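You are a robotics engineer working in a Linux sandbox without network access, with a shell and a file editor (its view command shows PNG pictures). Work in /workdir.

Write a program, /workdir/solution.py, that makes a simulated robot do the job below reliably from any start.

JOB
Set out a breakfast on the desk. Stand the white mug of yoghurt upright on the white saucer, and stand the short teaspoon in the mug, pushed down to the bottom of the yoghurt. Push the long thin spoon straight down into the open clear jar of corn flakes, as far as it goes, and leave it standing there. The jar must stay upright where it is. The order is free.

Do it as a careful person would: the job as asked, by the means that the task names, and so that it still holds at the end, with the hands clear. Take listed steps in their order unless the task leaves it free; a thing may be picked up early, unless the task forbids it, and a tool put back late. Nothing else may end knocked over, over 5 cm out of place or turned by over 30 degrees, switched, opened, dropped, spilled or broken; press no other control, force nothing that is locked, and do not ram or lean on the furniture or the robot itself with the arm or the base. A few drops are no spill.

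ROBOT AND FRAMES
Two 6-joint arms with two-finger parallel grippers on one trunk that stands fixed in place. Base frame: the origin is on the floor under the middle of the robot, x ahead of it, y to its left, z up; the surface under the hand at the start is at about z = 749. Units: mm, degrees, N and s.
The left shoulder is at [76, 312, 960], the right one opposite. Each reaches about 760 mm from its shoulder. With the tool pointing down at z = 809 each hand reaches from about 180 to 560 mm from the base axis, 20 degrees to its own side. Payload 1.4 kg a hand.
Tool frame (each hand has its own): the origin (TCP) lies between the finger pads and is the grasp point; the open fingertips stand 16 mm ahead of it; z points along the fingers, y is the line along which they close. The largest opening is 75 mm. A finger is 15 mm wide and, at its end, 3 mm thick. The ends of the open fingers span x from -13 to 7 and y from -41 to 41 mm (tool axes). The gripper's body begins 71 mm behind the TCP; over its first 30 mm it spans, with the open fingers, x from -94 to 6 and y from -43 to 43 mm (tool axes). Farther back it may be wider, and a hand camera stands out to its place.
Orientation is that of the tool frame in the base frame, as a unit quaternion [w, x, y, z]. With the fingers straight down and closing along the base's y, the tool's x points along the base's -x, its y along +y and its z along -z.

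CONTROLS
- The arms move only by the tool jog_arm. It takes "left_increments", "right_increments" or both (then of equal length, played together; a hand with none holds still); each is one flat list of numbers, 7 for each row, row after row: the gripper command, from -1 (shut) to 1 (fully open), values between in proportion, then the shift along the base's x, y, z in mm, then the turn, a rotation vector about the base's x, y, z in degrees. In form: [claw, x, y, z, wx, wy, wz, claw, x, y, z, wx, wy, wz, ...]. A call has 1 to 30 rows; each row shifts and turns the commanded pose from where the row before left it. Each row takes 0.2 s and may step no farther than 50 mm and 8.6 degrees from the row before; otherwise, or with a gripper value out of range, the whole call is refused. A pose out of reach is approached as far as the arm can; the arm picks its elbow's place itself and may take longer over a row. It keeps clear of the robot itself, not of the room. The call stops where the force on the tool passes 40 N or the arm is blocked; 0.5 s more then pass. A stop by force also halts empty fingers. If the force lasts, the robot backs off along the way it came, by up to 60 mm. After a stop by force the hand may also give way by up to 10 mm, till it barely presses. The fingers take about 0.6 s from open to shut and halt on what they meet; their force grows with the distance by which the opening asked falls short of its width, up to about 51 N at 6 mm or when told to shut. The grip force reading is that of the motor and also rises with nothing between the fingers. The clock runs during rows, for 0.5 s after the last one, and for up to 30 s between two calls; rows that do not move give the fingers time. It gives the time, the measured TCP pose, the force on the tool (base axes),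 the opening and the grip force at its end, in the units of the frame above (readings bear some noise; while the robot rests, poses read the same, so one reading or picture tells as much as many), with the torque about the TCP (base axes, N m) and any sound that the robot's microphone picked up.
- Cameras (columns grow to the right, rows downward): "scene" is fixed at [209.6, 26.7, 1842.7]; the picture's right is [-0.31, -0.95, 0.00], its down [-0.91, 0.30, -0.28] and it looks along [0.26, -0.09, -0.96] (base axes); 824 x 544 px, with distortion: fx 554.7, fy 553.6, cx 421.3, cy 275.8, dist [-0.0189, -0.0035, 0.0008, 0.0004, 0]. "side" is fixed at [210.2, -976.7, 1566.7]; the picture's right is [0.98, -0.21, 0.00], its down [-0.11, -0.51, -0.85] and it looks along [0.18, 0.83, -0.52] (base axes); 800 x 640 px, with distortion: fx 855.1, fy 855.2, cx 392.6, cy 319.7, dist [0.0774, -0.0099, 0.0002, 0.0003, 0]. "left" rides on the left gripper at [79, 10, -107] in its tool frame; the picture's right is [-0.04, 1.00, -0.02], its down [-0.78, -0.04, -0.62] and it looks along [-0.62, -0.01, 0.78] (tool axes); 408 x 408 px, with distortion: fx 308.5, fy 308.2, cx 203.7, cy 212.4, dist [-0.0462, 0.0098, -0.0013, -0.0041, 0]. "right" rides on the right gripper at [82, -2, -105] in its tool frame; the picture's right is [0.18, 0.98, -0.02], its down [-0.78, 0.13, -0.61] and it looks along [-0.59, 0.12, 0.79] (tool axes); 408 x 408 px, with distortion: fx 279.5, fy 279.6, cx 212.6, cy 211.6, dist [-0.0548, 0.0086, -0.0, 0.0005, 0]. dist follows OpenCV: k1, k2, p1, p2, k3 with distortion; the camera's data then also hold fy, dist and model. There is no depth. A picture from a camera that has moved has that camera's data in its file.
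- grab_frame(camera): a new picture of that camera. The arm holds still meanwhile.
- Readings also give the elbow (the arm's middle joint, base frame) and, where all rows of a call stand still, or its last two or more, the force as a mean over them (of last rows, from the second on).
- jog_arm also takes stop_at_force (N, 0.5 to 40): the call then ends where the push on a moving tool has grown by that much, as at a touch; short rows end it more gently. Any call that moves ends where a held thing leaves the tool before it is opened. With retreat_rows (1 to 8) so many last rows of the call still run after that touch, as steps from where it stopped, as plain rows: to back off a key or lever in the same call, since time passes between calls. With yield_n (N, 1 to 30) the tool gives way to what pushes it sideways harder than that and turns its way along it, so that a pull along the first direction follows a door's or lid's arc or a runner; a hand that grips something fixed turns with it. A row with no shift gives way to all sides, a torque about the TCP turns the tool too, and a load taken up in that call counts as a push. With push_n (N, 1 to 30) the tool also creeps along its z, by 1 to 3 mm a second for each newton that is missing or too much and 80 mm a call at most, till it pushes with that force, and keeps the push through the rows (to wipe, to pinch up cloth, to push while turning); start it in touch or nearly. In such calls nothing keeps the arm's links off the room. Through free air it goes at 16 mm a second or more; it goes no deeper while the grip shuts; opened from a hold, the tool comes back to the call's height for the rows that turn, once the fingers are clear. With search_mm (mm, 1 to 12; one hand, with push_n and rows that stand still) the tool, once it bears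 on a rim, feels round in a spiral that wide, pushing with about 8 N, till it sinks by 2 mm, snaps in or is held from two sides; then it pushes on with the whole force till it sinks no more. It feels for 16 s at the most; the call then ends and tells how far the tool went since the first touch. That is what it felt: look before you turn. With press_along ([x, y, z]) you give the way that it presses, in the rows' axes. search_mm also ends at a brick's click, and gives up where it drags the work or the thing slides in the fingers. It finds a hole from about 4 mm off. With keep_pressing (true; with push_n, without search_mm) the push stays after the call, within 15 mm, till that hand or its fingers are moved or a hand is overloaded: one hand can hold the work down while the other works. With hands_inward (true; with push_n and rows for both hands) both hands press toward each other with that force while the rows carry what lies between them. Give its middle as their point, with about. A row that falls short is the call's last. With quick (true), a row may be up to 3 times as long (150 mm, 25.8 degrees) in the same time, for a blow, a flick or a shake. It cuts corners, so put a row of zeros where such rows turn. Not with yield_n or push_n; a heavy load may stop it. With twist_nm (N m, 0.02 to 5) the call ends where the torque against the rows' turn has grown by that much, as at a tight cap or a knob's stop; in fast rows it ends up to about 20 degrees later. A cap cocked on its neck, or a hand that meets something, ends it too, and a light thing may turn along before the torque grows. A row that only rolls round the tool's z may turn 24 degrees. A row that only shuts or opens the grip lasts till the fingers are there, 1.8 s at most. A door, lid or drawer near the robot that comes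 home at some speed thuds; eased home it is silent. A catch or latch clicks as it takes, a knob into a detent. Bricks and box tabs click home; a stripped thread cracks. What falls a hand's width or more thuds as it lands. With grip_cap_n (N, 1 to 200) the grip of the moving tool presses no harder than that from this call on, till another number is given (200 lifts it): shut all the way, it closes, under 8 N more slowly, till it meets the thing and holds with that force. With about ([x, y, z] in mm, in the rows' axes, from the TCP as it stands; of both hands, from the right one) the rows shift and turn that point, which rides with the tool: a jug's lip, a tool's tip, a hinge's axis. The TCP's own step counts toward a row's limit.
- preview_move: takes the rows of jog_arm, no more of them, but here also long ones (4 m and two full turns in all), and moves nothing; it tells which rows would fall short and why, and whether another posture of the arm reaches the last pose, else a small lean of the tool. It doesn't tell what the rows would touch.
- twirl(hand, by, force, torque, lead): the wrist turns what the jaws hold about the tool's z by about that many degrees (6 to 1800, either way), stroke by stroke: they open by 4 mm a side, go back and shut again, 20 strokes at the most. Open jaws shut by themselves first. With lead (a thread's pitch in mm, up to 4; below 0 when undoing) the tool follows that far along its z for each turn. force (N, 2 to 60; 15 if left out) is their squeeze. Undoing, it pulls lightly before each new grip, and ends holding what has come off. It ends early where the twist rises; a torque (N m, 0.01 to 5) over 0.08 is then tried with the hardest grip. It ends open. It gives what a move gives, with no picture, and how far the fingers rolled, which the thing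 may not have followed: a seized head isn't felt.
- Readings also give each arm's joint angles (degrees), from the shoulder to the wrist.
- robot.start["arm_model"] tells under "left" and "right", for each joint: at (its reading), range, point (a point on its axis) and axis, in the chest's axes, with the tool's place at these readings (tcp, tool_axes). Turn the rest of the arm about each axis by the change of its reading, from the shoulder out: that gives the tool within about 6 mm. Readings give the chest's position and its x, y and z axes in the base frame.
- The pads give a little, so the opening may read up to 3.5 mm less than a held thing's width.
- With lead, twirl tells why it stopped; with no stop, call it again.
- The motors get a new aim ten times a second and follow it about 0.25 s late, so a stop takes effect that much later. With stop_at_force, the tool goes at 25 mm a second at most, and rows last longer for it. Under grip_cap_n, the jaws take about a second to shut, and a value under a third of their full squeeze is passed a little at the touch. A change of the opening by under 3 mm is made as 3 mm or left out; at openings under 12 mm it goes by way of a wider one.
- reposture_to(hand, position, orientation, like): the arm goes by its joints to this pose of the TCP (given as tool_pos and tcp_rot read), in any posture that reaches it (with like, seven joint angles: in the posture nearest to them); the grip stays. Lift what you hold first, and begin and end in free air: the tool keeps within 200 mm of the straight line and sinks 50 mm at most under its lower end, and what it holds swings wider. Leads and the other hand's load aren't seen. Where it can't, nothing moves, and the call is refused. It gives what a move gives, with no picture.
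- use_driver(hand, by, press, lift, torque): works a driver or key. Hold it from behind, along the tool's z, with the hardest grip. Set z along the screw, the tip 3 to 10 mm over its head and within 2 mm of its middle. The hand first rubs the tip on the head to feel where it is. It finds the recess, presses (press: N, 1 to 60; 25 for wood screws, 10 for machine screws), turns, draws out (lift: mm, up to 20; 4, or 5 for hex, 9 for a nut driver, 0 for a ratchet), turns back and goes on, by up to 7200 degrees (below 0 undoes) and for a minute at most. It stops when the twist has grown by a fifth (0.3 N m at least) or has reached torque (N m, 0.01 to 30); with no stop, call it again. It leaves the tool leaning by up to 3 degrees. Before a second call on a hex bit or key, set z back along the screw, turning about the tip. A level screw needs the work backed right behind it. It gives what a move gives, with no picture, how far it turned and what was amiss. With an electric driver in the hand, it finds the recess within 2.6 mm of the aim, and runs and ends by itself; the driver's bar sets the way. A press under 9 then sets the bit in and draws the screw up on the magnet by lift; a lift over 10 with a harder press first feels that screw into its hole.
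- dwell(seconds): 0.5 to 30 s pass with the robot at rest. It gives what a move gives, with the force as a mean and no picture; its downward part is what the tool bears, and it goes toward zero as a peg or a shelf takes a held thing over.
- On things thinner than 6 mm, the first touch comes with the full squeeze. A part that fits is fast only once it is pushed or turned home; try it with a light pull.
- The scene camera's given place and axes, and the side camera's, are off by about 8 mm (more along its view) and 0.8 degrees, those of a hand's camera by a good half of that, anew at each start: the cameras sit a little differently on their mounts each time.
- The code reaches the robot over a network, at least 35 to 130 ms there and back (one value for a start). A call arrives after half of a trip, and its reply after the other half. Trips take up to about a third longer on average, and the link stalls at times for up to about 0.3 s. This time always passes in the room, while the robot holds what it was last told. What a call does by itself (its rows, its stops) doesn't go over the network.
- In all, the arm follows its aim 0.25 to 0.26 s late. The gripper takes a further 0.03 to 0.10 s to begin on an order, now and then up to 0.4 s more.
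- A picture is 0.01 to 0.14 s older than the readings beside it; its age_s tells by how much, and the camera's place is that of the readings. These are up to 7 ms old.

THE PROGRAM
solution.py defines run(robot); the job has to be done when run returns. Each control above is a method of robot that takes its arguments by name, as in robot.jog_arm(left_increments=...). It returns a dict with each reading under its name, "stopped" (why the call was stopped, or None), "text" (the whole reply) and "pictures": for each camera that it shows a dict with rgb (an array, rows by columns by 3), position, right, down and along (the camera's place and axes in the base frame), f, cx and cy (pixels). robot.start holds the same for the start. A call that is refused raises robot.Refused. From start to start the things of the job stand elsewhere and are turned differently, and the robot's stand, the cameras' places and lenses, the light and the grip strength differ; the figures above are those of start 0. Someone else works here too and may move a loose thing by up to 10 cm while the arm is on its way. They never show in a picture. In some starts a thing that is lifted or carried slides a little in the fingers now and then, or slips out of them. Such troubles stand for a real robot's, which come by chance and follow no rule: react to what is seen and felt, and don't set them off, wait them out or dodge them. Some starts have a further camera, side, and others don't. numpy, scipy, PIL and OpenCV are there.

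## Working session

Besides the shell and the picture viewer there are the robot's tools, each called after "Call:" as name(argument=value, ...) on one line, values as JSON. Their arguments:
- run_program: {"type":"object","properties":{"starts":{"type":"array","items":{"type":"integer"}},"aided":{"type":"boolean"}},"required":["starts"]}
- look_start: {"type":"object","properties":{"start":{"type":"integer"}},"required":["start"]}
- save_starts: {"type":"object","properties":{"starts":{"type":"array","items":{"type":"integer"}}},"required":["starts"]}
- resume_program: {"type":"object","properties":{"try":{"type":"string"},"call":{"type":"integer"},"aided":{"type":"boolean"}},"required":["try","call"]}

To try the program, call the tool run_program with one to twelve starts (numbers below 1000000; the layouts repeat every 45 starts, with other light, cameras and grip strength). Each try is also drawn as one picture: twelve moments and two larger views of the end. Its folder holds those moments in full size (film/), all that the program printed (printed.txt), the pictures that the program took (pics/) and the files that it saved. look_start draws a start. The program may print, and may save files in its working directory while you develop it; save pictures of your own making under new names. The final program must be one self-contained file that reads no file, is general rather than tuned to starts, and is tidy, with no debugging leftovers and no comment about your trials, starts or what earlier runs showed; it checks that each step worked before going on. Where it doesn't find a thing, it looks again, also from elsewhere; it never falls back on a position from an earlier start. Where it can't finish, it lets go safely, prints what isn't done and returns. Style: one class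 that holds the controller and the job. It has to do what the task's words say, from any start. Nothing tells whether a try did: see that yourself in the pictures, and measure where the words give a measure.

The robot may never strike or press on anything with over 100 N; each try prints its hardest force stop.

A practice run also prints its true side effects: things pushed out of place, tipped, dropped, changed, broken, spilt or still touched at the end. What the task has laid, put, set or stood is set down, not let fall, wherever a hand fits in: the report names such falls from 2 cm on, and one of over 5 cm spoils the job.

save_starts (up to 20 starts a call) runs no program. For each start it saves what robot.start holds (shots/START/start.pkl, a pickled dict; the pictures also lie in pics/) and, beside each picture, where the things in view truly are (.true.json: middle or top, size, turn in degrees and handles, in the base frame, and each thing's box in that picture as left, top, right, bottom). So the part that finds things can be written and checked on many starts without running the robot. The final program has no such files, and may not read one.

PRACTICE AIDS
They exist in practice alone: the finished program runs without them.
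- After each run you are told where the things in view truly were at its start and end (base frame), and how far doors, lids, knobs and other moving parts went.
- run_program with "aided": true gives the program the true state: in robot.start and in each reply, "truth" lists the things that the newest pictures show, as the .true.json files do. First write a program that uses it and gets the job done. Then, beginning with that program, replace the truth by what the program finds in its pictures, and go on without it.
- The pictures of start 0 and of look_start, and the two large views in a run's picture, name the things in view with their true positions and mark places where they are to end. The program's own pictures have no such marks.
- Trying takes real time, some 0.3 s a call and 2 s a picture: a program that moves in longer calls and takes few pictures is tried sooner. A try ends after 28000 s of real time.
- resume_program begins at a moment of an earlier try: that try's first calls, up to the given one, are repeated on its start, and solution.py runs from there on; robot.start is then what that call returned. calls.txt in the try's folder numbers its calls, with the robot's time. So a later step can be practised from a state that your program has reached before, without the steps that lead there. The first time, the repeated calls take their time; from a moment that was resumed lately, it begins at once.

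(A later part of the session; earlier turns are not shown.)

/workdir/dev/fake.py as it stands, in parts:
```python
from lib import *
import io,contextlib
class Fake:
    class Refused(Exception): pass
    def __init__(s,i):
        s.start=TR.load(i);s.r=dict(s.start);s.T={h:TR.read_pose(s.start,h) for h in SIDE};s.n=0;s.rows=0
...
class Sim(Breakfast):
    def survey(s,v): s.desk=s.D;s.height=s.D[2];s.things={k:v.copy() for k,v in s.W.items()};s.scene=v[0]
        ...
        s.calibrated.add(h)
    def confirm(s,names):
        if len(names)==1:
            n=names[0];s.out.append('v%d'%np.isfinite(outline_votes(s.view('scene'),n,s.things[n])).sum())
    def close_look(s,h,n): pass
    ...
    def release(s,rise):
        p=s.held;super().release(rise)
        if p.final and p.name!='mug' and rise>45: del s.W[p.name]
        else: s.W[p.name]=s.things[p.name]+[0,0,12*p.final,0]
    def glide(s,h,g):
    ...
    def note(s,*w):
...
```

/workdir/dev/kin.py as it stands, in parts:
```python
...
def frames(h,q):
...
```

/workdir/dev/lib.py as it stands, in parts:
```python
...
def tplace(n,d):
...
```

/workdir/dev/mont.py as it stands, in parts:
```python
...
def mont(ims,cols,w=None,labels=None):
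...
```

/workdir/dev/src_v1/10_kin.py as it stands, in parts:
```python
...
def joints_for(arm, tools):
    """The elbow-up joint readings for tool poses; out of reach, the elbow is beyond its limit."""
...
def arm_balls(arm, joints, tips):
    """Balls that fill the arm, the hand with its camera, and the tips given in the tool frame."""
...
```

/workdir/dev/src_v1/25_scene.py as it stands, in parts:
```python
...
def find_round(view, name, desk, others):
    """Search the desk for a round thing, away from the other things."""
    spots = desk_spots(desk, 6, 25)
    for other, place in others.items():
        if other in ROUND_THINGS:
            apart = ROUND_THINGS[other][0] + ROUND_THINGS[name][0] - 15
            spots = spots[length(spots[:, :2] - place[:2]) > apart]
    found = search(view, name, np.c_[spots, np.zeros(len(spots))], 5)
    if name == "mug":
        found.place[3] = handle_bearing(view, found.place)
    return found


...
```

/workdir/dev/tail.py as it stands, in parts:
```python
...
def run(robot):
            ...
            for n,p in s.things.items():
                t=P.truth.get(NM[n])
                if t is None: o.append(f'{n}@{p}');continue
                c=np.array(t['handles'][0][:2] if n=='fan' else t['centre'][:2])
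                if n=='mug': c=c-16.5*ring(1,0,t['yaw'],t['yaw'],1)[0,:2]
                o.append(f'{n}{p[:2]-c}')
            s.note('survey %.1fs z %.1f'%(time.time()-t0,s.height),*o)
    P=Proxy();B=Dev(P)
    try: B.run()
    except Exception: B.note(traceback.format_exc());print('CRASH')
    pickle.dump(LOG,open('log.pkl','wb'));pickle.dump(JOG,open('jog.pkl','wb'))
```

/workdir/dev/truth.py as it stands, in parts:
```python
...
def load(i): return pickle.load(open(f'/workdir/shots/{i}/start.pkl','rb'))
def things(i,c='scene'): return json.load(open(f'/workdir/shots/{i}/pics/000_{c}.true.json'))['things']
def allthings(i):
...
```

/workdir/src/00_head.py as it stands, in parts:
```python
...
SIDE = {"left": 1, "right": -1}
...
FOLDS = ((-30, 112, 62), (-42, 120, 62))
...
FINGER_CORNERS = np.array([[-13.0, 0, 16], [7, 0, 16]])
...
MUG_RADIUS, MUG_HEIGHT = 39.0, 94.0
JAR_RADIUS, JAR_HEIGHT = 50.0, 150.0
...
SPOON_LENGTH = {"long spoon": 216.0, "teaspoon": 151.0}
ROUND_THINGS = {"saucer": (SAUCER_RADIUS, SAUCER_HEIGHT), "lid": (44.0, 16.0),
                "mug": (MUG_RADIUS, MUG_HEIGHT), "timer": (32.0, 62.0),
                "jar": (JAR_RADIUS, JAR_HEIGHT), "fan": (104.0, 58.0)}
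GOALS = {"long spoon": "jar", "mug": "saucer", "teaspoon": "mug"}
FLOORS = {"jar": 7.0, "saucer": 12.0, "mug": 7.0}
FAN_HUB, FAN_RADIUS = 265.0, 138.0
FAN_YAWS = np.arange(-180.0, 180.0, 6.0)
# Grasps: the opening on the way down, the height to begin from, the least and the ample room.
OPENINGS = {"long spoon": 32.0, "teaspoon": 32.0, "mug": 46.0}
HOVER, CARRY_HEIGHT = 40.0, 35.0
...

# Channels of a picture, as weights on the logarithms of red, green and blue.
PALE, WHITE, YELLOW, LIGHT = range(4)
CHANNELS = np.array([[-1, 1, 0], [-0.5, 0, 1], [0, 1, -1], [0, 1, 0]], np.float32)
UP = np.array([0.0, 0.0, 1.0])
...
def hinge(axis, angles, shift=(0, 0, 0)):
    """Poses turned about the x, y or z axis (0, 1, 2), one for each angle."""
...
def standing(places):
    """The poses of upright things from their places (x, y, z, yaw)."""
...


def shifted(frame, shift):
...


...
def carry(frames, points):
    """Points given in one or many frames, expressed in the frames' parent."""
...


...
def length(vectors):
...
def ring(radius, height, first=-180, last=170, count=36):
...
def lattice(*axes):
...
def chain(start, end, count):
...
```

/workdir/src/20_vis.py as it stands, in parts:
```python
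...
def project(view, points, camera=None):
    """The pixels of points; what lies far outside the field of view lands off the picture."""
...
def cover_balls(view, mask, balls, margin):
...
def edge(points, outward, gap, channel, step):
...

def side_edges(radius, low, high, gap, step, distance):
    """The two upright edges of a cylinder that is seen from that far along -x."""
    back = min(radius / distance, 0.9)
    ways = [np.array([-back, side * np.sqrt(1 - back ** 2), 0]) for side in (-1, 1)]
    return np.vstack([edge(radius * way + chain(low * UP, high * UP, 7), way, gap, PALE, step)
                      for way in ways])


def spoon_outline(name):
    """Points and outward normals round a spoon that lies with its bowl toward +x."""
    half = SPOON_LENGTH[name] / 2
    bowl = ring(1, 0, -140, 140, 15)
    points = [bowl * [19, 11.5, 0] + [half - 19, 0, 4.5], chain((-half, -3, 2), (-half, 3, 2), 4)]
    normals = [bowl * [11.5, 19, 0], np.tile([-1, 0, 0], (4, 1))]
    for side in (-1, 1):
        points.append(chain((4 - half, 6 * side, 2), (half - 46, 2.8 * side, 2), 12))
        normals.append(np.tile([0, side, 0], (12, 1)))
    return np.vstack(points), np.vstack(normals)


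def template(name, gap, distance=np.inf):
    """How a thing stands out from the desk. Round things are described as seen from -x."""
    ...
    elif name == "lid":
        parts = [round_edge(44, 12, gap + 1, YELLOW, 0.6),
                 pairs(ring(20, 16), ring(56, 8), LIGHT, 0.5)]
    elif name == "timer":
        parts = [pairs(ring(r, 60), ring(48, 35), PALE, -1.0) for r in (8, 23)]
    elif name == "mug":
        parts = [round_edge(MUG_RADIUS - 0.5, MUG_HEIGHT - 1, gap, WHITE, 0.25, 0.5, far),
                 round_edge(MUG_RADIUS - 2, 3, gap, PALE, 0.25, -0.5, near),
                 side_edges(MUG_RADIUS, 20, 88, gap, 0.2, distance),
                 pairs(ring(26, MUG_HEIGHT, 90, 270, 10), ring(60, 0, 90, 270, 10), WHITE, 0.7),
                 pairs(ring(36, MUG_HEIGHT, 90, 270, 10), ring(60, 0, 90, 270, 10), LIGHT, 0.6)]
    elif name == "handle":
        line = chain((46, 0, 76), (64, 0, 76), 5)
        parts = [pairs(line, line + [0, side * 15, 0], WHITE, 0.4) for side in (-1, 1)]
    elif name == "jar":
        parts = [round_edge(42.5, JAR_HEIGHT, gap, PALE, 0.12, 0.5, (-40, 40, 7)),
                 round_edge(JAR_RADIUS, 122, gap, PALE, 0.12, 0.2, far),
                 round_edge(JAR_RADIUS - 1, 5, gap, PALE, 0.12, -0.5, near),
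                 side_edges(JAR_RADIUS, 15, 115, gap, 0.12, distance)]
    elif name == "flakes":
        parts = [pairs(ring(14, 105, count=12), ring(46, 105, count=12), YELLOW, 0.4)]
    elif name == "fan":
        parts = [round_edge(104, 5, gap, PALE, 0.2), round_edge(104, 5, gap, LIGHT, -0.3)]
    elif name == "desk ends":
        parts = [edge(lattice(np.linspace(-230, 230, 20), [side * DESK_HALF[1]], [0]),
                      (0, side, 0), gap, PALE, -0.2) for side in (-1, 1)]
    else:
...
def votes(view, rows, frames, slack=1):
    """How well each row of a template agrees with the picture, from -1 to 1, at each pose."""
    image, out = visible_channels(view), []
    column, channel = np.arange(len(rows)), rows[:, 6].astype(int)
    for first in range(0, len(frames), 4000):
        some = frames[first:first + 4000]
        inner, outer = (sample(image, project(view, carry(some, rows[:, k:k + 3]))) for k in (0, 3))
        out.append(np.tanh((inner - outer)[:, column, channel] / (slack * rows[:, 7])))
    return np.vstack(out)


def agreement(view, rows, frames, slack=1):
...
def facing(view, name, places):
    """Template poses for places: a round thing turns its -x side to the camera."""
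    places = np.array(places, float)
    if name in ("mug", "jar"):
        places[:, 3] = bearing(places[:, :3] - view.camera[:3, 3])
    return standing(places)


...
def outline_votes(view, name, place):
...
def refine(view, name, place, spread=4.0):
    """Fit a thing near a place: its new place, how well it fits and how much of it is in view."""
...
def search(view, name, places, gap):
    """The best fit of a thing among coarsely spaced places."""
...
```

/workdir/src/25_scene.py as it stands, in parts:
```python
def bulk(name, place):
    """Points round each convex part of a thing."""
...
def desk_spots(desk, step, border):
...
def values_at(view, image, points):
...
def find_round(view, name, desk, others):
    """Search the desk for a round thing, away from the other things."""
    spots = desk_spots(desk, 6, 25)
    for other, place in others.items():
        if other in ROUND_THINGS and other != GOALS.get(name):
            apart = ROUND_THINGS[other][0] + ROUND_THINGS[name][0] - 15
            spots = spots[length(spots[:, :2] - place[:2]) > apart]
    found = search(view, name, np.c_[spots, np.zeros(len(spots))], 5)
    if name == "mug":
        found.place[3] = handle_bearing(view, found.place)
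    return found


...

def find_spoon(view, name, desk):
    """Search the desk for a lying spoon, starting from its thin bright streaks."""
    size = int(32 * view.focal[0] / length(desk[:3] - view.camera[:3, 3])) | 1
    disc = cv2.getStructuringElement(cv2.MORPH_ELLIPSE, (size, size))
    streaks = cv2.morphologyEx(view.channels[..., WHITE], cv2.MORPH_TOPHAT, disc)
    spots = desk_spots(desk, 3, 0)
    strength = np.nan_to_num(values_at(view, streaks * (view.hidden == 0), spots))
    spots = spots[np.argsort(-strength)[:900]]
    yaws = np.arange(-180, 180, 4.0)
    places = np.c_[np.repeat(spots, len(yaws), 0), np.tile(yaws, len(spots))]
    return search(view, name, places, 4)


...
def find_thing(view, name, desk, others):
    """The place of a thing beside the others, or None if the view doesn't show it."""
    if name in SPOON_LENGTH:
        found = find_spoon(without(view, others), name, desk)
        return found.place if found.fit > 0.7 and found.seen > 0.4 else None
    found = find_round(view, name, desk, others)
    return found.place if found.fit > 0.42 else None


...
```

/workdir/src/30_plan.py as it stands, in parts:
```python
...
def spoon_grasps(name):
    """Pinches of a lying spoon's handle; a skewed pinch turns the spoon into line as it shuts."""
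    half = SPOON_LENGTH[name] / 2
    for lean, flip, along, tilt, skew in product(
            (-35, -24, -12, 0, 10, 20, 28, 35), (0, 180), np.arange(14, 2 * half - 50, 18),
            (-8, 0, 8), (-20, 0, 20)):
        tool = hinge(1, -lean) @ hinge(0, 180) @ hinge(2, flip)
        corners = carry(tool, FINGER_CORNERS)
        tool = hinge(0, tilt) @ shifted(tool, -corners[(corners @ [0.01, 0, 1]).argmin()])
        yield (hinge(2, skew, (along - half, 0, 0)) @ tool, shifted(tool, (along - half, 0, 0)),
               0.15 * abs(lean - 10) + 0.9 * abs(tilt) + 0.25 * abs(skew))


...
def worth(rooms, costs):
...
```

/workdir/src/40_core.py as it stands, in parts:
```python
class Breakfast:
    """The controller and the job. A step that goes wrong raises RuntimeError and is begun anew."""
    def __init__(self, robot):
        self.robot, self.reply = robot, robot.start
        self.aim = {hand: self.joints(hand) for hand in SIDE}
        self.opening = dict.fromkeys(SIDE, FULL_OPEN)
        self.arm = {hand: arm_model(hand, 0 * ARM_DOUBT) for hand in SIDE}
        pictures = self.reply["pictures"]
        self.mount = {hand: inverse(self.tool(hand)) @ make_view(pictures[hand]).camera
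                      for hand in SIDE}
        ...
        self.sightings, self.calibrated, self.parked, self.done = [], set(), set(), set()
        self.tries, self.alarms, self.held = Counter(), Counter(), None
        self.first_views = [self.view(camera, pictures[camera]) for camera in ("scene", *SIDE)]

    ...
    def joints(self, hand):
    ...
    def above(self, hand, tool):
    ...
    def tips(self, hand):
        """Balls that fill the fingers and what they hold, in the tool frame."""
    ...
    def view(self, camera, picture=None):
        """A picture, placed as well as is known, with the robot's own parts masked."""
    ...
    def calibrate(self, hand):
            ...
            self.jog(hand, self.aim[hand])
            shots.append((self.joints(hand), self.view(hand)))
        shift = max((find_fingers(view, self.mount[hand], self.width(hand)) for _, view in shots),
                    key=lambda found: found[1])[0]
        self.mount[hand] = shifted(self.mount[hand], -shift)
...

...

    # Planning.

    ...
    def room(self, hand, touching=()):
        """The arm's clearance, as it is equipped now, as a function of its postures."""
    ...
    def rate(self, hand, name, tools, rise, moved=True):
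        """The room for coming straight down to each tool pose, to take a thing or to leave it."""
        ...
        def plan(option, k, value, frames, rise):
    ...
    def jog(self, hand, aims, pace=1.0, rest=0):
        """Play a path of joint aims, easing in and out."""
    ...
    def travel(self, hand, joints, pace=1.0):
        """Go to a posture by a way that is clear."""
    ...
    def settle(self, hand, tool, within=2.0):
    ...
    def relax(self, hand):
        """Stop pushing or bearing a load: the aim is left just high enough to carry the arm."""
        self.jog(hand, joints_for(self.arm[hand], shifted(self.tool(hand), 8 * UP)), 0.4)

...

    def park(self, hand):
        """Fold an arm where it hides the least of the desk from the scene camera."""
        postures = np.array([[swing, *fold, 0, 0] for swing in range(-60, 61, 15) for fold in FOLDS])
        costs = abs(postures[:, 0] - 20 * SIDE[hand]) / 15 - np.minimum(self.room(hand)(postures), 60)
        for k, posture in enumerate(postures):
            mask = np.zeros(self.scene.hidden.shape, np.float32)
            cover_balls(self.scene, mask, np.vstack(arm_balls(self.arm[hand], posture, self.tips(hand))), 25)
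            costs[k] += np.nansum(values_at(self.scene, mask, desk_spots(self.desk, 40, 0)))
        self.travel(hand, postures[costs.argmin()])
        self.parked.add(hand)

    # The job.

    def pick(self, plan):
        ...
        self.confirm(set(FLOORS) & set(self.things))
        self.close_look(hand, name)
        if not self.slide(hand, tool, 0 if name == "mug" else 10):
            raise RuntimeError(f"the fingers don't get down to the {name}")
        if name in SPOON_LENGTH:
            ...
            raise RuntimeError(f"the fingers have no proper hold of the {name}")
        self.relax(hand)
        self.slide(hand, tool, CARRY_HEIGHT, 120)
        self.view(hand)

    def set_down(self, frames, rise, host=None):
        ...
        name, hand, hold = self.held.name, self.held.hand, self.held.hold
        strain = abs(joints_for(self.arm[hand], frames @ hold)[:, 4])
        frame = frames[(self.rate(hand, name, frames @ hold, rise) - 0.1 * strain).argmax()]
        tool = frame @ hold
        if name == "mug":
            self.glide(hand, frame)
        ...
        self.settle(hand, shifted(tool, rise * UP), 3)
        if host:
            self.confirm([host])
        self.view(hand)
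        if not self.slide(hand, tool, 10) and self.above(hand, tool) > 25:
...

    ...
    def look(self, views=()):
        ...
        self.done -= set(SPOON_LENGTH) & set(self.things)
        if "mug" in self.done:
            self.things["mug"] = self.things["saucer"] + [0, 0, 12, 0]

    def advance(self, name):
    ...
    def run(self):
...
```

```bash
cd /workdir && python3 - <<'EOF'
p='src/00_head.py';s=open(p).read()
s=s.replace('FLOORS = {"jar": 7.0, "saucer": 12.0, "mug": 7.0}','FLOORS = {"jar": 4.0, "saucer": 9.0, "mug": 7.0}')
s=s.replace('''# Channels of a picture, as weights on the logarithms of red, green and blue.
PALE, WHITE, YELLOW, LIGHT = range(4)''','''# Channels of a picture, as weights on the logarithms of red, green and blue; ANY is any contrast.
PALE, WHITE, YELLOW, LIGHT, ANY = range(5)''')
s=s.replace('{"long spoon": 32.0, "teaspoon": 32.0, "mug": 46.0}','{"long spoon": 36.0, "teaspoon": 36.0, "mug": 46.0}')
open(p,'w').write(s)
p='src/20_vis.py';s=open(p).read()
a=s.index("def side_edges(");b=s.index("def spoon_outline")
s=s[:a]+'''def seam(points, outward, gap):
    """An edge with any contrast across it and none along it."""
    return np.vstack([edge(points, outward, gap, ANY, 0.06),
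                      edge(points, np.gradient(points, axis=0), gap / 2, ANY, -0.12)])


def flanks(radius, low, high, distance):
    """Points and outward normals of the two sides of a cylinder seen from that far along -x."""
    back = min(radius / distance, 0.9)
    for side in (-1, 1):
        way = np.array([-back, side * np.sqrt(1 - back ** 2), 0])
        yield radius * way + chain(low * UP, high * UP, 7), way


'''+s[b:]
s=s.replace("side_edges(MUG_RADIUS, 20, 88, gap, 0.2, distance),","*(edge(*flank, gap, PALE, 0.2) for flank in flanks(MUG_RADIUS, 20, 88, distance)),")
s=s.replace("side_edges(JAR_RADIUS, 15, 115, gap, 0.12, distance)]","*(edge(*flank, gap, PALE, 0.12) for flank in flanks(JAR_RADIUS, 15, 115, distance))]")
s=s.replace('''    elif name == "handle":''','''    elif name == "mug outline":
        across = ring(1, 0) + ring(1, 0)[:, :1] * UP
        parts = [*(seam(ring(r, MUG_HEIGHT), across, gap) for r in (MUG_RADIUS - 5, MUG_RADIUS)),
                 *(seam(*flank, gap) for flank in flanks(MUG_RADIUS, 20, 88, distance)),
                 seam(ring(MUG_RADIUS - 2, 3, *near), ring(1, -0.5, *near), gap)]
    elif name == "handle":''')
s=s.replace('''        out.append(np.tanh((inner - outer)[:, column, channel] / (slack * rows[:, 7])))''','''        steps = np.dstack([inner - outer, length(inner - outer) - 0.07])
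        out.append(np.tanh(steps[:, column, channel] / (slack * rows[:, 7])))''')
s=s.replace('if name in ("mug", "jar"):','if name in ("mug", "mug outline", "jar"):')
open(p,'w').write(s)
EOF
cd dev; export OMP_NUM_THREADS=1 OPENBLAS_NUM_THREADS=1; cat >> lib.py <<'EOF'
def logs(pat):
    for d in sorted(glob.glob(f'/workdir/runs/{pat}')):
        if os.path.exists(d+'/log.pkl'): yield os.path.basename(d).replace('start',''),pickle.load(open(d+'/log.pkl','rb'))
def restore(L,st):
    B=Breakfast(SimpleNamespace(start=L[0][1]));vars(B).update({k:v for k,v in st.items() if k not in('cam','n')});B.scene.camera=st['cam'];return B
def truth(r): return {t['name']:t for t in r.get('truth',[])}
def draw(p,v,X,flip,col=(0,255,0),k=2,im=None):
    if im is None: im=cv2.resize(p['rgb'][...,::-1],None,fx=k,fy=k,interpolation=cv2.INTER_CUBIC)
    for u in project(v,X): cv2.circle(im,tuple(np.int32(np.round((u+.5)*k-.5)).tolist()),1,col,-1)
    return im[::-1,::-1].copy() if flip else im
EOF
cat > v1.py <<'EOF'
from lib import *
print({n:np.ptp([TR.allthings(i)[n]['size'] for i in TR.STARTS if n in TR.allthings(i)],axis=0) for n in ('diner mug','soda spoon','corn flakes jar','saucer','teaspoon')})
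ims=[];lab=[]
for nm,L in logs(sys.argv[1]):
    for j,(k,r,st) in enumerate(L[1:],1):
        if k in SIDE and st['opening'][k]==46 and not st['held'] and 'mug' in st['things'] and L[j-1][0]=='scene' and L[j-1][2]['n']==st['n']-1:
            B=restore(L,st);v=B.view(k,r['pictures'][k]);P=B.things['mug']
        elif k=='scene' and 'mug' in st['done'] and 'mug' not in L[j-1][2]['done']:
            B=restore(L,st);v=B.view(k,r['pictures'][k]);P=B.things['saucer']+[0,0,9,0]
            T=truth(r)
            if T: print('true off',(tplace('mug',T)-tplace('saucer',T))[:3])
        else: continue
        f=refine(v,'mug outline',P)
        bad=[refine(v,'mug outline',P+[*d[:2],0,0]).fit for d in ring(45,0,0,315,8)]
        print(nm,st['n'],k,(f.place-P)[:2],round(f.fit,2),round(f.seen,2),np.round(max(bad),2))
        im=draw(r['pictures'][k],v,carry(facing(v,'mug',f.place[None])[0],template('mug outline',1e-3,length(P[:2]-v.camera[:2,3]))[:,:3]),k in SIDE,k=1 if k in SIDE else 4)
        if k=='scene': u=4*project(v,P[:3]+50*UP).astype(int);im=im[u[1]-200:u[1]+200,u[0]-200:u[0]+200]
        ims.append(im);lab.append(nm)
cv2.imwrite('m1.png',mont(ims,3,400,lab))
EOF
rm -f m1.png; python3 v1.py '01[02]_*'
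```

```text
{'diner mug': array([0., 0., 0.]), 'soda spoon': array([0., 0., 0.]), 'corn flakes jar': array([0., 0., 0.]), 'saucer': array([0., 0., 0.]), 'teaspoon': array([0., 0., 0.])}
010_13 90 right [15.4 14.6] 0.54 0.84 0.55
010_2 109 right [-6.  4.] 0.56 0.86 0.18
012_2 107 right [-6.1  5.7] 0.54 0.86 0.17
true off [ 2.9 -0.8  9. ]
012_2 148 scene [ 0.8 -0.1] 0.53 1.0 0.4
012_42 182 right [4.2 2.4] 0.6 0.85 0.28
true off [4.3 3.7 9. ]
012_42 218 scene [4.9 4.2] 0.51 1.0 0.49
```

View /workdir/dev/m1.png

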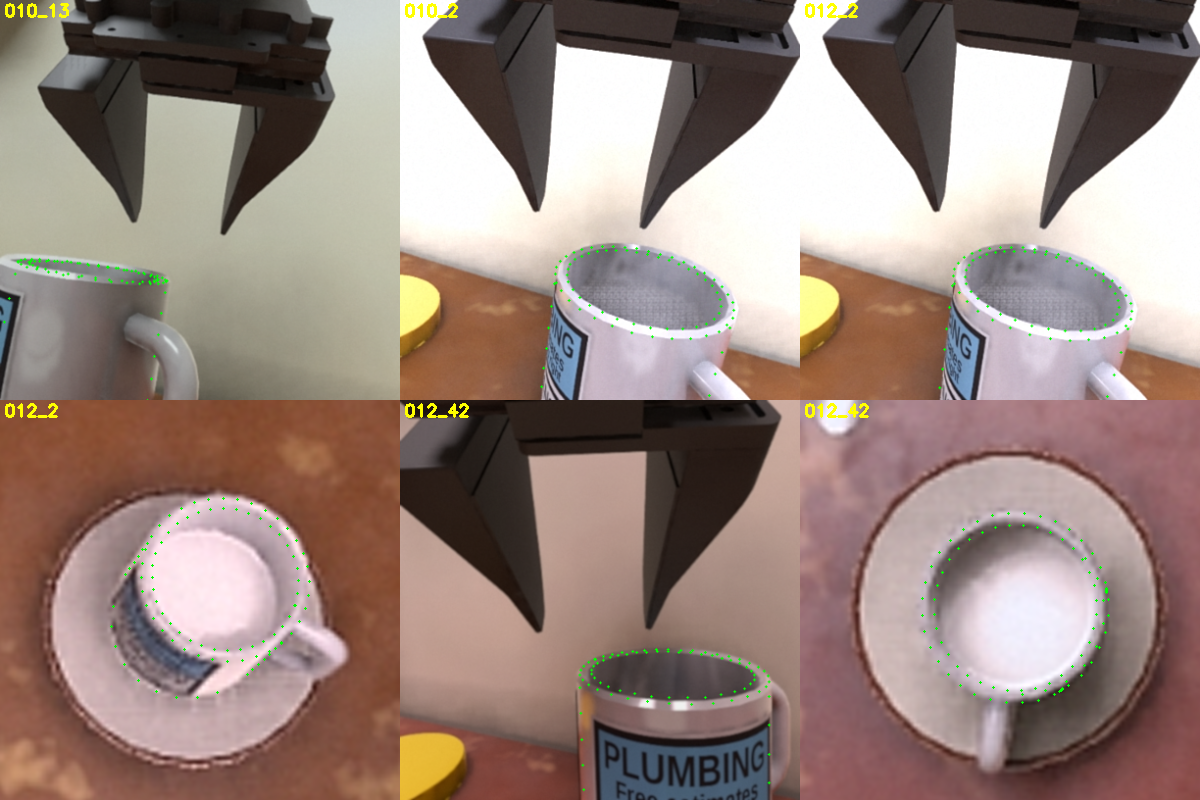

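```bash
cd /workdir && python3 - <<'EOF'
p='src/20_vis.py';s=open(p).read()
s=s.replace("def flanks(radius, low, high, distance):","def flanks(radius, low, high, distance, count=7):").replace("chain(low * UP, high * UP, 7), way","chain(low * UP, high * UP, count), way")
s=s.replace("for r in (MUG_RADIUS - 5, MUG_RADIUS)),","for r in (33.5, 38.5)),").replace("*(seam(*flank, gap) for flank in flanks(MUG_RADIUS, 20, 88, distance)),","*(seam(*flank, gap) for flank in flanks(38.5, 35, 91, distance, 28)),")
open(p,'w').write(s)
EOF
cd dev; export OMP_NUM_THREADS=1 OPENBLAS_NUM_THREADS=1; python3 v1.py '01[02]_*' | tail -n +2; cat > v2.py <<'EOF'
from lib import *
def one(i):
    R=SimpleNamespace(start=TR.load(i));B=Breakfast(R);B.survey(B.first_views[:1]);v=B.scene;T=B.things
    if not {'mug','saucer','jar'}<=set(T): return [i]+[np.nan]*6
    a=refine(v,'mug',T['mug']);o={'saucer':T['saucer'],'fan':T['fan'],'timer':T['mug'],'jar':T['saucer']}
    b=find_round(v,'mug',B.desk,o)
    sp=T['saucer']+lattice(range(-36,37,4),range(-36,37,4),[9],[0]);c=search(v,'mug outline',sp,3)
    j=refine(v,'jar',T['jar']);j2=find_round(v,'jar',B.desk,{'fan':T['fan'],'timer':T['jar'],'saucer':T['saucer']})
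    return [i,a.fit,b.fit,c.fit,j.score,j2.score,j.fit]
from multiprocessing import Pool
r=np.array(Pool(2).map(one,range(45)))
np.set_printoptions(precision=2)
for k,n in enumerate(['mug','false mug','empty saucer','jar score','false jar score','jar fit'],1): print(n,np.nanpercentile(r[:,k],[0,5,25,50,75,95,100]))
print(r[np.isnan(r[:,1]),0],r[r[:,4]<r[:,5]+.1,0])
EOF
python3 v2.py
```

```text
010_13 90 right [6.7 9.7] 0.48 0.75 0.49
010_2 109 right [-5.8  4.5] 0.51 0.87 0.22
012_2 107 right [-6.2  6.2] 0.48 0.87 0.26
true off [ 2.9 -0.8  9. ]
012_2 148 scene [1.3 0.3] 0.61 1.0 0.47
012_42 182 right [0.3 1.7] 0.57 0.85 0.27
true off [4.3 3.7 9. ]
012_42 218 scene [4.6 4.5] 0.51 1.0 0.56
mug [0.71 0.74 0.8  0.84 0.86 0.9  0.92]
false mug [0.23 0.27 0.31 0.39 0.44 0.51 0.53]
empty saucer [0.14 0.15 0.16 0.17 0.22 0.35 0.38]
jar score [0.72 0.85 1.12 1.21 1.3  1.39 1.4 ]
false jar score [0.37 0.48 0.57 0.62 0.66 0.72 0.76]
jar fit [0.46 0.71 0.79 0.88 0.93 0.96 0.97]
[] []
```

```bash
cd /workdir && python3 - <<'EOF'
p='src/20_vis.py';s=open(p).read()
a=s.index('    elif name == "mug outline":');b=s.index('    elif name == "handle":')
s=s[:a]+'''    elif name == "mug from above":
        parts = [seam(ring(r, MUG_HEIGHT), ring(1, 0), gap) for r in (33.5, 38.5)]
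        parts.append(seam(ring(MUG_RADIUS - 2, 3, *near), ring(1, -0.5, *near), gap))
    elif name == "mug from aside":
        parts = [seam(*flank, gap) for flank in flanks(38, 40, 91, distance, 24)]
        parts.append(seam(ring(38, MUG_HEIGHT, *far), ring(1, 1, *far), gap))
'''+s[b:]
s=s.replace('if name in ("mug", "mug outline", "jar"):','if name.startswith(("mug", "jar")):')
open(p,'w').write(s)

p='src/25_scene.py';s=open(p).read()
s=s.replace("        if other in ROUND_THINGS and other != GOALS.get(name):\n","        if other in ROUND_THINGS:\n")
a=s.index("    found = search(view, name, np.c_[spots, np.zeros(len(spots))], 5)");b=s.index("def find_spoon")
s=s[:a]+'''    return search(view, name, np.c_[spots, np.zeros(len(spots))], 5)


def find_mug(view, desk, others):
    """Search the desk for the mug, and then the saucer; its yaw is that of its handle."""
    found = find_round(view, "mug", desk, others)
    found.fit -= 0.18
    if found.fit < 0.42 and "saucer" in others:
        offsets = lattice(range(-36, 37, 3), range(-36, 37, 3), [FLOORS["saucer"]], [0])
        found = search(view, "mug from above", others["saucer"] + offsets, 3)
    yaws = np.arange(-180, 180, 2.0)
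    score = agreement(view, template("handle", 0), hinge(2, yaws, found.place[:3]))
    found.place[3] = yaws[sum(np.roll(score, k) for k in range(-3, 4)).argmax()]
    return found


'''+s[b:]
s=s.replace('''    found = find_round(view, name, desk, others)
    return found.place if found.fit > 0.42 else None''','''    found = find_mug(view, desk, others) if name == "mug" else find_round(view, name, desk, others)
    return found.place if found.fit > 0.42 else None''')
open(p,'w').write(s)

p='src/30_plan.py';s=open(p).read()
s=s.replace('''        yield (hinge(2, skew, (along - half, 0, 0)) @ tool, shifted(tool, (along - half, 0, 0)),
''','''        hold = shifted(tool, (along - half, 0, 0))
        middle = carry(hold, FINGER_CORNERS).mean(0)
        yield (hinge(2, skew, middle) @ shifted(hold, -middle), hold,
''')
open(p,'w').write(s)

p='src/40_core.py';s=open(p).read()
a=s.index("    def confirm(");b=s.index("    # Planning.")
s=s[:a]+'''    def doubt(self, name):
        """Break off for a new look, unless such a look has just found the thing at this place."""
        doubted, self.doubted[name] = self.doubted.get(name, np.inf), self.things[name][:2]
        if length(self.things[name][:2] - doubted) > 5:
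            raise RuntimeError(f"the {name} is no longer where it was")

    def confirm(self, names):
        """Check by the scene camera that these things have stayed where they were."""
        views = self.scene, self.view("scene")
        for name in names:
            before, now = (outline_votes(view, name, self.things[name]) for view in views)
            telling = (before > 0.6) & np.isfinite(now)
            self.note("confirm", name, telling.sum(), now[telling].mean() if telling.any() else 0)
            if telling.sum() >= 6 and now[telling].mean() < 0.5:
                self.doubt(name)

    def close_look(self, hand, name):
        """Check a thing by the camera of the hand above it, and place a spoon more exactly."""
        view, place = self.view(hand), self.things[name]
        found = refine(view, "mug from aside" if name == "mug" else name, place)
        self.note("close look", name, found.place - place, found.fit, found.seen)
        if found.fit < (0.33 if name == "mug" else 0.5) or length((found.place - place)[:2]) > 14:
            self.doubt(name)
        elif name in SPOON_LENGTH:
            self.things[name] = found.place

    def sight(self, hand, posture, points):
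        """The share of some points that the scene camera would see past an arm."""
        mask = np.zeros(self.scene.hidden.shape, np.float32)
        balls = np.vstack(arm_balls(self.arm[hand], posture, self.tips(hand)))
        cover_balls(self.scene, mask, balls, 8 if self.held else 25)
        return 1 - np.nan_to_num(values_at(self.scene, mask, points)).mean()

'''+s[b:]
s=s.replace("self.tries, self.alarms, self.held = Counter(), Counter(), None","self.tries, self.doubted, self.held = Counter(), {}, None")
a=s.index("    def park(");b=s.index("    # The job.")
s=s[:a]+'''    def park(self, hand):
        """Fold an arm where it hides the least of the desk from the scene camera."""
        postures = np.array([[turn, *fold, 0, 0] for turn in range(-60, 61, 15) for fold in FOLDS])
        sights = [self.sight(hand, posture, desk_spots(self.desk, 40, 0)) for posture in postures]
        values = (np.minimum(self.room(hand)(postures), 60) + 300 * np.array(sights)
                  - abs(postures[:, 0] - 20 * SIDE[hand]) / 15)
        self.travel(hand, postures[values.argmax()])
        self.parked.add(hand)

'''+s[b:]
s=s.replace('''        """Stop pushing or bearing a load: the aim is left just high enough to carry the arm."""
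        self.jog(hand, joints_for(self.arm[hand], shifted(self.tool(hand), 8 * UP)), 0.4)''','''        """Stop pushing, or bearing a load."""
        self.jog(hand, self.joints(hand), 0.4)''')
s=s.replace('''        self.close_look(hand, name)
''','''        self.close_look(hand, name)
        tool = standing(self.things[name]) @ plan.take
''')
s=s.replace('''        strain = abs(joints_for(self.arm[hand], frames @ hold)[:, 4])
        frame = frames[(self.rate(hand, name, frames @ hold, rise) - 0.1 * strain).argmax()]
        tool = frame @ hold
''','''        hosts = {host, GOALS.get(host)} & set(self.things)
        postures = joints_for(self.arm[hand], shifted(frames @ hold, rise * UP))
        values = worth(self.rate(hand, name, frames @ hold, rise), 0.1 * abs(postures[:, 4]))
        for k, watched in product(np.flatnonzero(values > -90), hosts):
            outline = bulk(watched, self.things[watched])[0]
            values[k] += 25 * min(self.sight(hand, postures[k], outline), 0.3)
        frame = frames[values.argmax()]
        tool = frame @ hold
''').replace('''        if host:
            self.confirm([host])
''','''        if hosts:
            self.confirm(hosts)
''').replace('''        self.view(hand)
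        self.relax(hand)
        self.release(''','''        self.relax(hand)
        self.settle(hand, shifted(tool, self.above(hand, tool) * UP), 2.5)
        self.view(hand)
        self.release(''')
s=s.replace('''        if "mug" in self.done:
            self.things["mug"] = self.things["saucer"] + [0, 0, 12, 0]
''','''        if {"mug", "saucer"} <= set(self.things):
            offset = length((self.things["mug"] - self.things["saucer"])[:2])
            self.note("mug off saucer", offset)
            self.done = self.done | {"mug"} if offset < WELL_PLAY else self.done - {"mug"}
''')
open(p,'w').write(s)
p='src/00_head.py';s=open(p).read()
s=s.replace("FAN_HUB,","WELL_PLAY = 10.0\nFAN_HUB,",1)
open(p,'w').write(s)
p='dev/tail.py';s=open(p).read()
s=s.replace("    try: B.run()\n","    import io,contextlib\n    try:\n        with contextlib.redirect_stdout(f): B.run()\n")
open(p,'w').write(s)
EOF
cd dev; export OMP_NUM_THREADS=1 OPENBLAS_NUM_THREADS=1; sed -i "s/'mug outline'/('mug from above' if k=='scene' else 'mug from aside')/g" v1.py; python3 v1.py '01[02]_*' | tail -n +2; sed -i "s/if len(names)==1:/if s.held:/; s/n=names\[0\];/n=sorted(names)[-1];/; s/12\*p.final/9*p.final/" fake.py; python3 fake.py 1 11 33 34 43; cd ..; cat src/*.py dev/tail.py > solution.py
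```

```text
010_13 90 right [-1.9  3.3] 0.42 0.61 0.6
010_2 109 right [-8.1  4.6] 0.54 0.9 0.36
012_2 107 right [-6.8  6.7] 0.54 0.91 0.29
true off [ 2.9 -0.8  9. ]
012_2 148 scene [ 0.3 -0.4] 0.53 1.0 0.41
012_42 182 right [9.2 0.8] 0.59 0.96 0.28
true off [4.3 3.7 9. ]
012_42 218 scene [4.8 4.4] 0.5 1.0 0.5
1 9s 3 call |lL~-14 |lL23 v31 calr |mR17 v24 |tR~22 |tR30 v46
11 5s 3 call |lL25 v19 calr |mR22 v50 |tR30 v62
33 5s 3 call |lL24 v37 calr |mR17 v22 |tR30 v40
34 4s 3 call |lL28 v21 |mL16 v24 |tL16 v28
43 6s 3 call |lL22 v18 calr |mR19 v32 |tR28 v22
```

Call:
run_program(starts=[0,1,8,9,12,20], aided=true)

```text
start 0: the program ran to its end; ended at 470 s after 238 calls; force stops 0; side effects: none; picture: runs/014_start0/film.png
truly, at the start (base frame, mm): diner mug middle [690.0, -197.0, 796.0], turned 32.0 degrees; saucer middle [471.0, -99.0, 760.0], turned -3.0 degrees; teaspoon middle [321.0, -119.0, 752.0], turned -75.0 degrees; soda spoon middle [362.0, 147.0, 752.0], turned -74.0 degrees; corn flakes jar middle [506.0, 97.0, 824.0], turned -148.0 degrees; dial middle [380.0, -258.0, 797.0], turned to 0.0 degrees (shut 0.0, open 355.0); kitchen timer middle [380.0, -258.0, 766.0], turned -83.0 degrees; desk fan vanes middle [460.0, 318.0, 1014.0], turned to 0.0 degrees (shut 0.0, open 180.0); desk fan speed dial middle [434.0, 329.0, 796.0], turned to 0.0 degrees (shut 0.0, open 120.0); desk fan middle [498.0, 300.0, 949.0], turned -115.0 degrees; permit file drawer middle [424.0, -670.0, 791.0], slid to 0.0 (shut 0.0, open 360.0); sales ledger middle [519.0, -661.0, 1002.0], turned 175.0 degrees; desk drawer middle [419.0, 31.0, 641.0], slid to 0.0 (shut 0.0, open 300.0)
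truly, at the end (base frame, mm): diner mug middle [480.0, -80.0, 805.0], turned 63.0 degrees; saucer middle [471.0, -99.0, 760.0], turned -3.0 degrees; teaspoon middle [471.0, -92.0, 841.0], turned -114.0 degrees; soda spoon middle [520.0, 111.0, 859.0], turned -142.0 degrees; corn flakes jar middle [506.0, 97.0, 824.0], turned -148.0 degrees; desk fan vanes middle [460.0, 318.0, 1014.0], turned to 0.0 degrees (shut 0.0, open 180.0); dial middle [380.0, -258.0, 797.0], turned to 0.0 degrees (shut 0.0, open 355.0); kitchen timer middle [380.0, -258.0, 766.0], turned -83.0 degrees; desk fan speed dial middle [434.0, 329.0, 796.0], turned to 0.0 degrees (shut 0.0, open 120.0); desk fan middle [498.0, 300.0, 949.0], turned -115.0 degrees; sales ledger middle [519.0, -661.0, 1002.0], turned 175.0 degrees; permit file drawer middle [424.0, -670.0, 791.0], slid to 0.0 (shut 0.0, open 360.0)
truly, parts that move: dial turns from 0 (shut) to 355 (open) degrees: 0 at the start, 0 to 0 on the way, 0 at the end; desk fan vanes turns from 0 (shut) to 180 (open) degrees: 0 at the start, 0 to 0 on the way, 0 at the end; desk fan speed dial turns from 0 (shut) to 120 (open) degrees: 0 at the start, 0 to 0 on the way, 0 at the end; permit file drawer slides from 0 (shut) to 360 (open) mm: 0 at the start, 0 to 0 on the way, 0 at the end; desk drawer slides from 0 (shut) to 300 (open) mm: 0 at the start, 0 to 0 on the way, 0 at the end; first aid cabinet door turns from 0 (shut) to 105 (open) degrees: 0 at the start, 0 to 0 on the way, 0 at the end

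start 1: the program ran to its end; ended at 1241 s after 473 calls; force stops 1, the hardest at 40 N; side effects: teaspoon is still touched; picture: runs/014_start1/film.png
truly, at the start (base frame, mm): diner mug middle [741.0, -50.0, 790.0], turned 15.0 degrees; saucer middle [459.0, -65.0, 753.0], turned 171.0 degrees; teaspoon middle [356.0, 8.0, 745.0], turned 86.0 degrees; soda spoon middle [415.0, 177.0, 745.0], turned -87.0 degrees; corn flakes jar middle [499.0, 117.0, 818.0], turned 176.0 degrees; dial middle [419.0, -241.0, 790.0], turned to 0.0 degrees (shut 0.0, open 355.0); kitchen timer middle [419.0, -241.0, 760.0], turned -128.0 degrees; desk fan speed dial middle [483.0, 337.0, 790.0], turned to 0.0 degrees (shut 0.0, open 120.0); desk fan vanes middle [511.0, 331.0, 1008.0], turned to 0.0 degrees (shut 0.0, open 180.0); desk fan middle [552.0, 323.0, 942.0], turned -102.0 degrees; permit file drawer middle [480.0, -621.0, 784.0], slid to 0.0 (shut 0.0, open 360.0); desk drawer middle [486.0, 79.0, 635.0], slid to 0.0 (shut 0.0, open 300.0); sales ledger middle [643.0, -609.0, 995.0], turned -179.0 degrees; corn flakes jar cap middle [679.0, 135.0, 751.0], turned 131.0 degrees
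truly, at the end (base frame, mm): diner mug middle [476.0, -54.0, 799.0], turned 10.0 degrees; saucer middle [459.0, -65.0, 753.0], turned 171.0 degrees; teaspoon middle [275.0, -300.0, 1042.0], turned -2.0 degrees; soda spoon middle [427.0, 178.0, 745.0], turned -93.0 degrees; corn flakes jar middle [499.0, 117.0, 818.0], turned 176.0 degrees; dial middle [419.0, -241.0, 790.0], turned to 0.0 degrees (shut 0.0, open 355.0); kitchen timer middle [419.0, -241.0, 760.0], turned -128.0 degrees; corn flakes jar cap middle [679.0, 135.0, 751.0], turned 131.0 degrees; desk drawer middle [486.0, 79.0, 635.0], slid to 0.0 (shut 0.0, open 300.0); desk fan middle [552.0, 323.0, 942.0], turned -102.0 degrees; desk fan vanes middle [511.0, 331.0, 1008.0], turned to 0.0 degrees (shut 0.0, open 180.0); desk fan speed dial middle [483.0, 337.0, 790.0], turned to 0.0 degrees (shut 0.0, open 120.0)
truly, parts that move: dial turns from 0 (shut) to 355 (open) degrees: 0 at the start, 0 to 0 on the way, 0 at the end; desk fan speed dial turns from 0 (shut) to 120 (open) degrees: 0 at the start, 0 to 0 on the way, 0 at the end; desk fan vanes turns from 0 (shut) to 180 (open) degrees: 0 at the start, 0 to 0 on the way, 0 at the end; permit file drawer slides from 0 (shut) to 360 (open) mm: 0 at the start, 0 to 0 on the way, 0 at the end; desk drawer slides from 0 (shut) to 300 (open) mm: 0 at the start, 0 to 0 on the way, 0 at the end; first aid cabinet door turns from 0 (shut) to 105 (open) degrees: 0 at the start, 0 to 0 on the way, 0 at the end
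CRASH

start 8: the program ran to its end; ended at 2017 s after 782 calls; force stops 0; side effects: none; picture: runs/014_start8/film.png
truly, at the start (base frame, mm): diner mug middle [731.0, -56.0, 792.0], turned -138.0 degrees; saucer middle [535.0, -78.0, 756.0], turned 91.0 degrees; teaspoon middle [380.0, -35.0, 748.0], turned 162.0 degrees; soda spoon middle [433.0, 205.0, 748.0], turned 92.0 degrees; corn flakes jar middle [549.0, 123.0, 820.0], turned 107.0 degrees; dial middle [407.0, -281.0, 793.0], turned to 0.0 degrees (shut 0.0, open 355.0); kitchen timer middle [407.0, -281.0, 762.0], turned -106.0 degrees; desk fan speed dial middle [562.0, 355.0, 792.0], turned to 0.0 degrees (shut 0.0, open 120.0); desk fan vanes middle [582.0, 335.0, 1010.0], turned to 0.0 degrees (shut 0.0, open 180.0); desk fan middle [612.0, 306.0, 945.0], turned -135.0 degrees; desk drawer middle [471.0, -13.0, 637.0], slid to 0.0 (shut 0.0, open 300.0); permit file drawer middle [500.0, -713.0, 787.0], slid to 0.0 (shut 0.0, open 360.0)
truly, at the end (base frame, mm): diner mug middle [525.0, -83.0, 801.0], turned -154.0 degrees; saucer middle [536.0, -77.0, 756.0], turned 92.0 degrees; teaspoon middle [535.0, -78.0, 837.0], turned 27.0 degrees; soda spoon middle [552.0, 123.0, 857.0], turned 174.0 degrees; corn flakes jar middle [549.0, 123.0, 820.0], turned 107.0 degrees; desk fan vanes middle [583.0, 335.0, 1010.0], turned to -0.0 degrees (shut 0.0, open 180.0); dial middle [407.0, -281.0, 793.0], turned to 0.0 degrees (shut 0.0, open 355.0); kitchen timer middle [407.0, -281.0, 762.0], turned -106.0 degrees; desk fan speed dial middle [562.0, 355.0, 792.0], turned to 0.0 degrees (shut 0.0, open 120.0); desk fan middle [612.0, 306.0, 945.0], turned -135.0 degrees
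truly, parts that move: dial turns from 0 (shut) to 355 (open) degrees: 0 at the start, 0 to 0 on the way, 0 at the end; desk fan speed dial turns from 0 (shut) to 120 (open) degrees: 0 at the start, 0 to 0 on the way, 0 at the end; desk fan vanes turns from 0 (shut) to 180 (open) degrees: 0 at the start, 0 to 0 on the way, -0 at the end; desk drawer slides from 0 (shut) to 300 (open) mm: 0 at the start, 0 to 0 on the way, 0 at the end; permit file drawer slides from 0 (shut) to 360 (open) mm: 0 at the start, 0 to 0 on the way, 0 at the end; first aid cabinet door turns from 0 (shut) to 105 (open) degrees: 0 at the start, 0 to 0 on the way, 0 at the end

start 9: the program ran to its end; ended at 627 s after 335 calls; force stops 1, the hardest at 40 N; side effects: none; picture: runs/014_start9/film.png
truly, at the start (base frame, mm): diner mug middle [673.0, -238.0, 795.0], turned -18.0 degrees; saucer middle [433.0, -199.0, 759.0], turned 9.0 degrees; teaspoon middle [326.0, -59.0, 751.0], turned -84.0 degrees; soda spoon middle [421.0, 42.0, 751.0], turned -106.0 degrees; corn flakes jar middle [507.0, -14.0, 823.0], turned 13.0 degrees; dial middle [325.0, -322.0, 796.0], turned to 0.0 degrees (shut 0.0, open 355.0); kitchen timer middle [325.0, -322.0, 765.0], turned -58.0 degrees; desk fan speed dial middle [487.0, 232.0, 795.0], turned to 0.0 degrees (shut 0.0, open 120.0); desk fan vanes middle [515.0, 238.0, 1013.0], turned to 0.0 degrees (shut 0.0, open 180.0); desk fan middle [556.0, 247.0, 948.0], turned -78.0 degrees; desk drawer middle [430.0, -63.0, 640.0], slid to 0.0 (shut 0.0, open 300.0); corn flakes jar cap middle [671.0, -12.0, 756.0], turned -148.0 degrees
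truly, at the end (base frame, mm): diner mug middle [446.0, -188.0, 804.0], turned 39.0 degrees; saucer middle [433.0, -199.0, 759.0], turned 9.0 degrees; teaspoon middle [432.0, -199.0, 840.0], turned -141.0 degrees; soda spoon middle [490.0, -2.0, 857.0], turned -33.0 degrees; corn flakes jar middle [507.0, -14.0, 823.0], turned 13.0 degrees; desk fan vanes middle [515.0, 238.0, 1013.0], turned to 0.0 degrees (shut 0.0, open 180.0); dial middle [325.0, -322.0, 796.0], turned to 0.0 degrees (shut 0.0, open 355.0); kitchen timer middle [325.0, -322.0, 765.0], turned -58.0 degrees; desk fan middle [556.0, 247.0, 948.0], turned -78.0 degrees; desk fan speed dial middle [487.0, 232.0, 795.0], turned to 0.0 degrees (shut 0.0, open 120.0)
truly, parts that move: dial turns from 0 (shut) to 355 (open) degrees: 0 at the start, 0 to 0 on the way, 0 at the end; desk fan speed dial turns from 0 (shut) to 120 (open) degrees: 0 at the start, 0 to 0 on the way, 0 at the end; desk fan vanes turns from 0 (shut) to 180 (open) degrees: 0 at the start, 0 to 0 on the way, 0 at the end; desk drawer slides from 0 (shut) to 300 (open) mm: 0 at the start, 0 to 0 on the way, 0 at the end; permit file drawer slides from 0 (shut) to 360 (open) mm: 0 at the start, 0 to 0 on the way, 0 at the end; first aid cabinet door turns from 0 (shut) to 105 (open) degrees: 0 at the start, 0 to 0 on the way, 0 at the end

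start 12: the program ran to its end; ended at 2209 s after 928 calls; force stops 0; side effects: saucer was pushed out of place; picture: runs/014_start12/film.png
truly, at the start (base frame, mm): diner mug middle [722.0, -38.0, 795.0], turned 4.0 degrees; saucer middle [557.0, -125.0, 759.0], turned 165.0 degrees; teaspoon middle [417.0, -55.0, 750.0], turned -94.0 degrees; soda spoon middle [460.0, 104.0, 750.0], turned -93.0 degrees; corn flakes jar middle [544.0, 26.0, 823.0], turned 5.0 degrees; dial middle [457.0, -320.0, 796.0], turned to 0.0 degrees (shut 0.0, open 355.0); kitchen timer middle [457.0, -320.0, 765.0], turned -102.0 degrees; desk fan speed dial middle [566.0, 276.0, 795.0], turned to 0.0 degrees (shut 0.0, open 120.0); desk fan vanes middle [587.0, 296.0, 1013.0], turned to 0.0 degrees (shut 0.0, open 180.0); desk fan middle [617.0, 325.0, 947.0], turned -46.0 degrees; desk drawer middle [549.0, 7.0, 640.0], slid to 0.0 (shut 0.0, open 300.0); permit file drawer middle [533.0, -694.0, 790.0], slid to 0.0 (shut 0.0, open 360.0)
truly, at the end (base frame, mm): diner mug middle [506.0, -145.0, 804.0], turned 69.0 degrees; saucer middle [498.0, -163.0, 759.0], turned 161.0 degrees; teaspoon middle [566.0, 26.0, 828.0], turned 176.0 degrees; soda spoon middle [577.0, 13.0, 859.0], turned 153.0 degrees; corn flakes jar middle [556.0, 25.0, 823.0], turned -4.0 degrees; dial middle [457.0, -320.0, 796.0], turned to 0.0 degrees (shut 0.0, open 355.0); desk fan vanes middle [587.0, 296.0, 1013.0], turned to 0.0 degrees (shut 0.0, open 180.0); kitchen timer middle [457.0, -320.0, 765.0], turned -102.0 degrees; desk fan middle [617.0, 325.0, 947.0], turned -46.0 degrees; desk fan speed dial middle [566.0, 276.0, 795.0], turned to 0.0 degrees (shut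 0.0, open 120.0)
truly, parts that move: dial turns from 0 (shut) to 355 (open) degrees: 0 at the start, 0 to 0 on the way, 0 at the end; desk fan speed dial turns from 0 (shut) to 120 (open) degrees: 0 at the start, 0 to 0 on the way, 0 at the end; desk fan vanes turns from 0 (shut) to 180 (open) degrees: 0 at the start, 0 to 0 on the way, 0 at the end; desk drawer slides from 0 (shut) to 300 (open) mm: 0 at the start, 0 to 0 on the way, 0 at the end; permit file drawer slides from 0 (shut) to 360 (open) mm: 0 at the start, 0 to 0 on the way, 0 at the end; first aid cabinet door turns from 0 (shut) to 105 (open) degrees: 0 at the start, 0 to 0 on the way, 0 at the end

start 20: the program ran to its end; ended at 446 s after 252 calls; force stops 0; side effects: none; picture: runs/014_start20/film.png
truly, at the start (base frame, mm): diner mug middle [626.0, 438.0, 807.0], turned -166.0 degrees; saucer middle [483.0, 291.0, 770.0], turned -33.0 degrees; teaspoon middle [368.0, 217.0, 762.0], turned 154.0 degrees; soda spoon middle [415.0, 414.0, 762.0], turned -111.0 degrees; corn flakes jar middle [363.0, 519.0, 835.0], turned 140.0 degrees; desk fan middle [175.0, 720.0, 959.0], turned -94.0 degrees; desk fan speed dial middle [105.0, 725.0, 807.0], turned to 0.0 degrees (shut 0.0, open 120.0); desk fan vanes middle [134.0, 723.0, 1025.0], turned to 0.0 degrees (shut 0.0, open 180.0); corn flakes jar cap middle [448.0, 612.0, 768.0], turned -156.0 degrees; desk drawer middle [346.0, 397.0, 652.0], slid to 0.0 (shut 0.0, open 300.0); dial middle [568.0, 98.0, 807.0], turned to 0.0 degrees (shut 0.0, open 355.0); kitchen timer middle [568.0, 98.0, 777.0], turned -57.0 degrees
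truly, at the end (base frame, mm): diner mug middle [468.0, 296.0, 816.0], turned -177.0 degrees; saucer middle [482.0, 294.0, 770.0], turned -35.0 degrees; teaspoon middle [482.0, 299.0, 851.0], turned 1.0 degrees; soda spoon middle [356.0, 510.0, 863.0], turned 53.0 degrees; corn flakes jar middle [363.0, 519.0, 835.0], turned 140.0 degrees; dial middle [568.0, 98.0, 807.0], turned to 0.0 degrees (shut 0.0, open 355.0)
truly, parts that move: desk fan speed dial turns from 0 (shut) to 120 (open) degrees: 0 at the start, 0 to 0 on the way, 0 at the end; desk fan vanes turns from 0 (shut) to 180 (open) degrees: 0 at the start, 0 to 0 on the way, 0 at the end; desk drawer slides from 0 (shut) to 300 (open) mm: 0 at the start, 0 to 0 on the way, 0 at the end; dial turns from 0 (shut) to 355 (open) degrees: 0 at the start, 0 to 0 on the way, 0 at the end; permit file drawer slides from 0 (shut) to 360 (open) mm: 0 at the start, 0 to 0 on the way, 0 at the end; first aid cabinet door turns from 0 (shut) to 105 (open) degrees: 0 at the start, 0 to 0 on the way, 0 at the end
```

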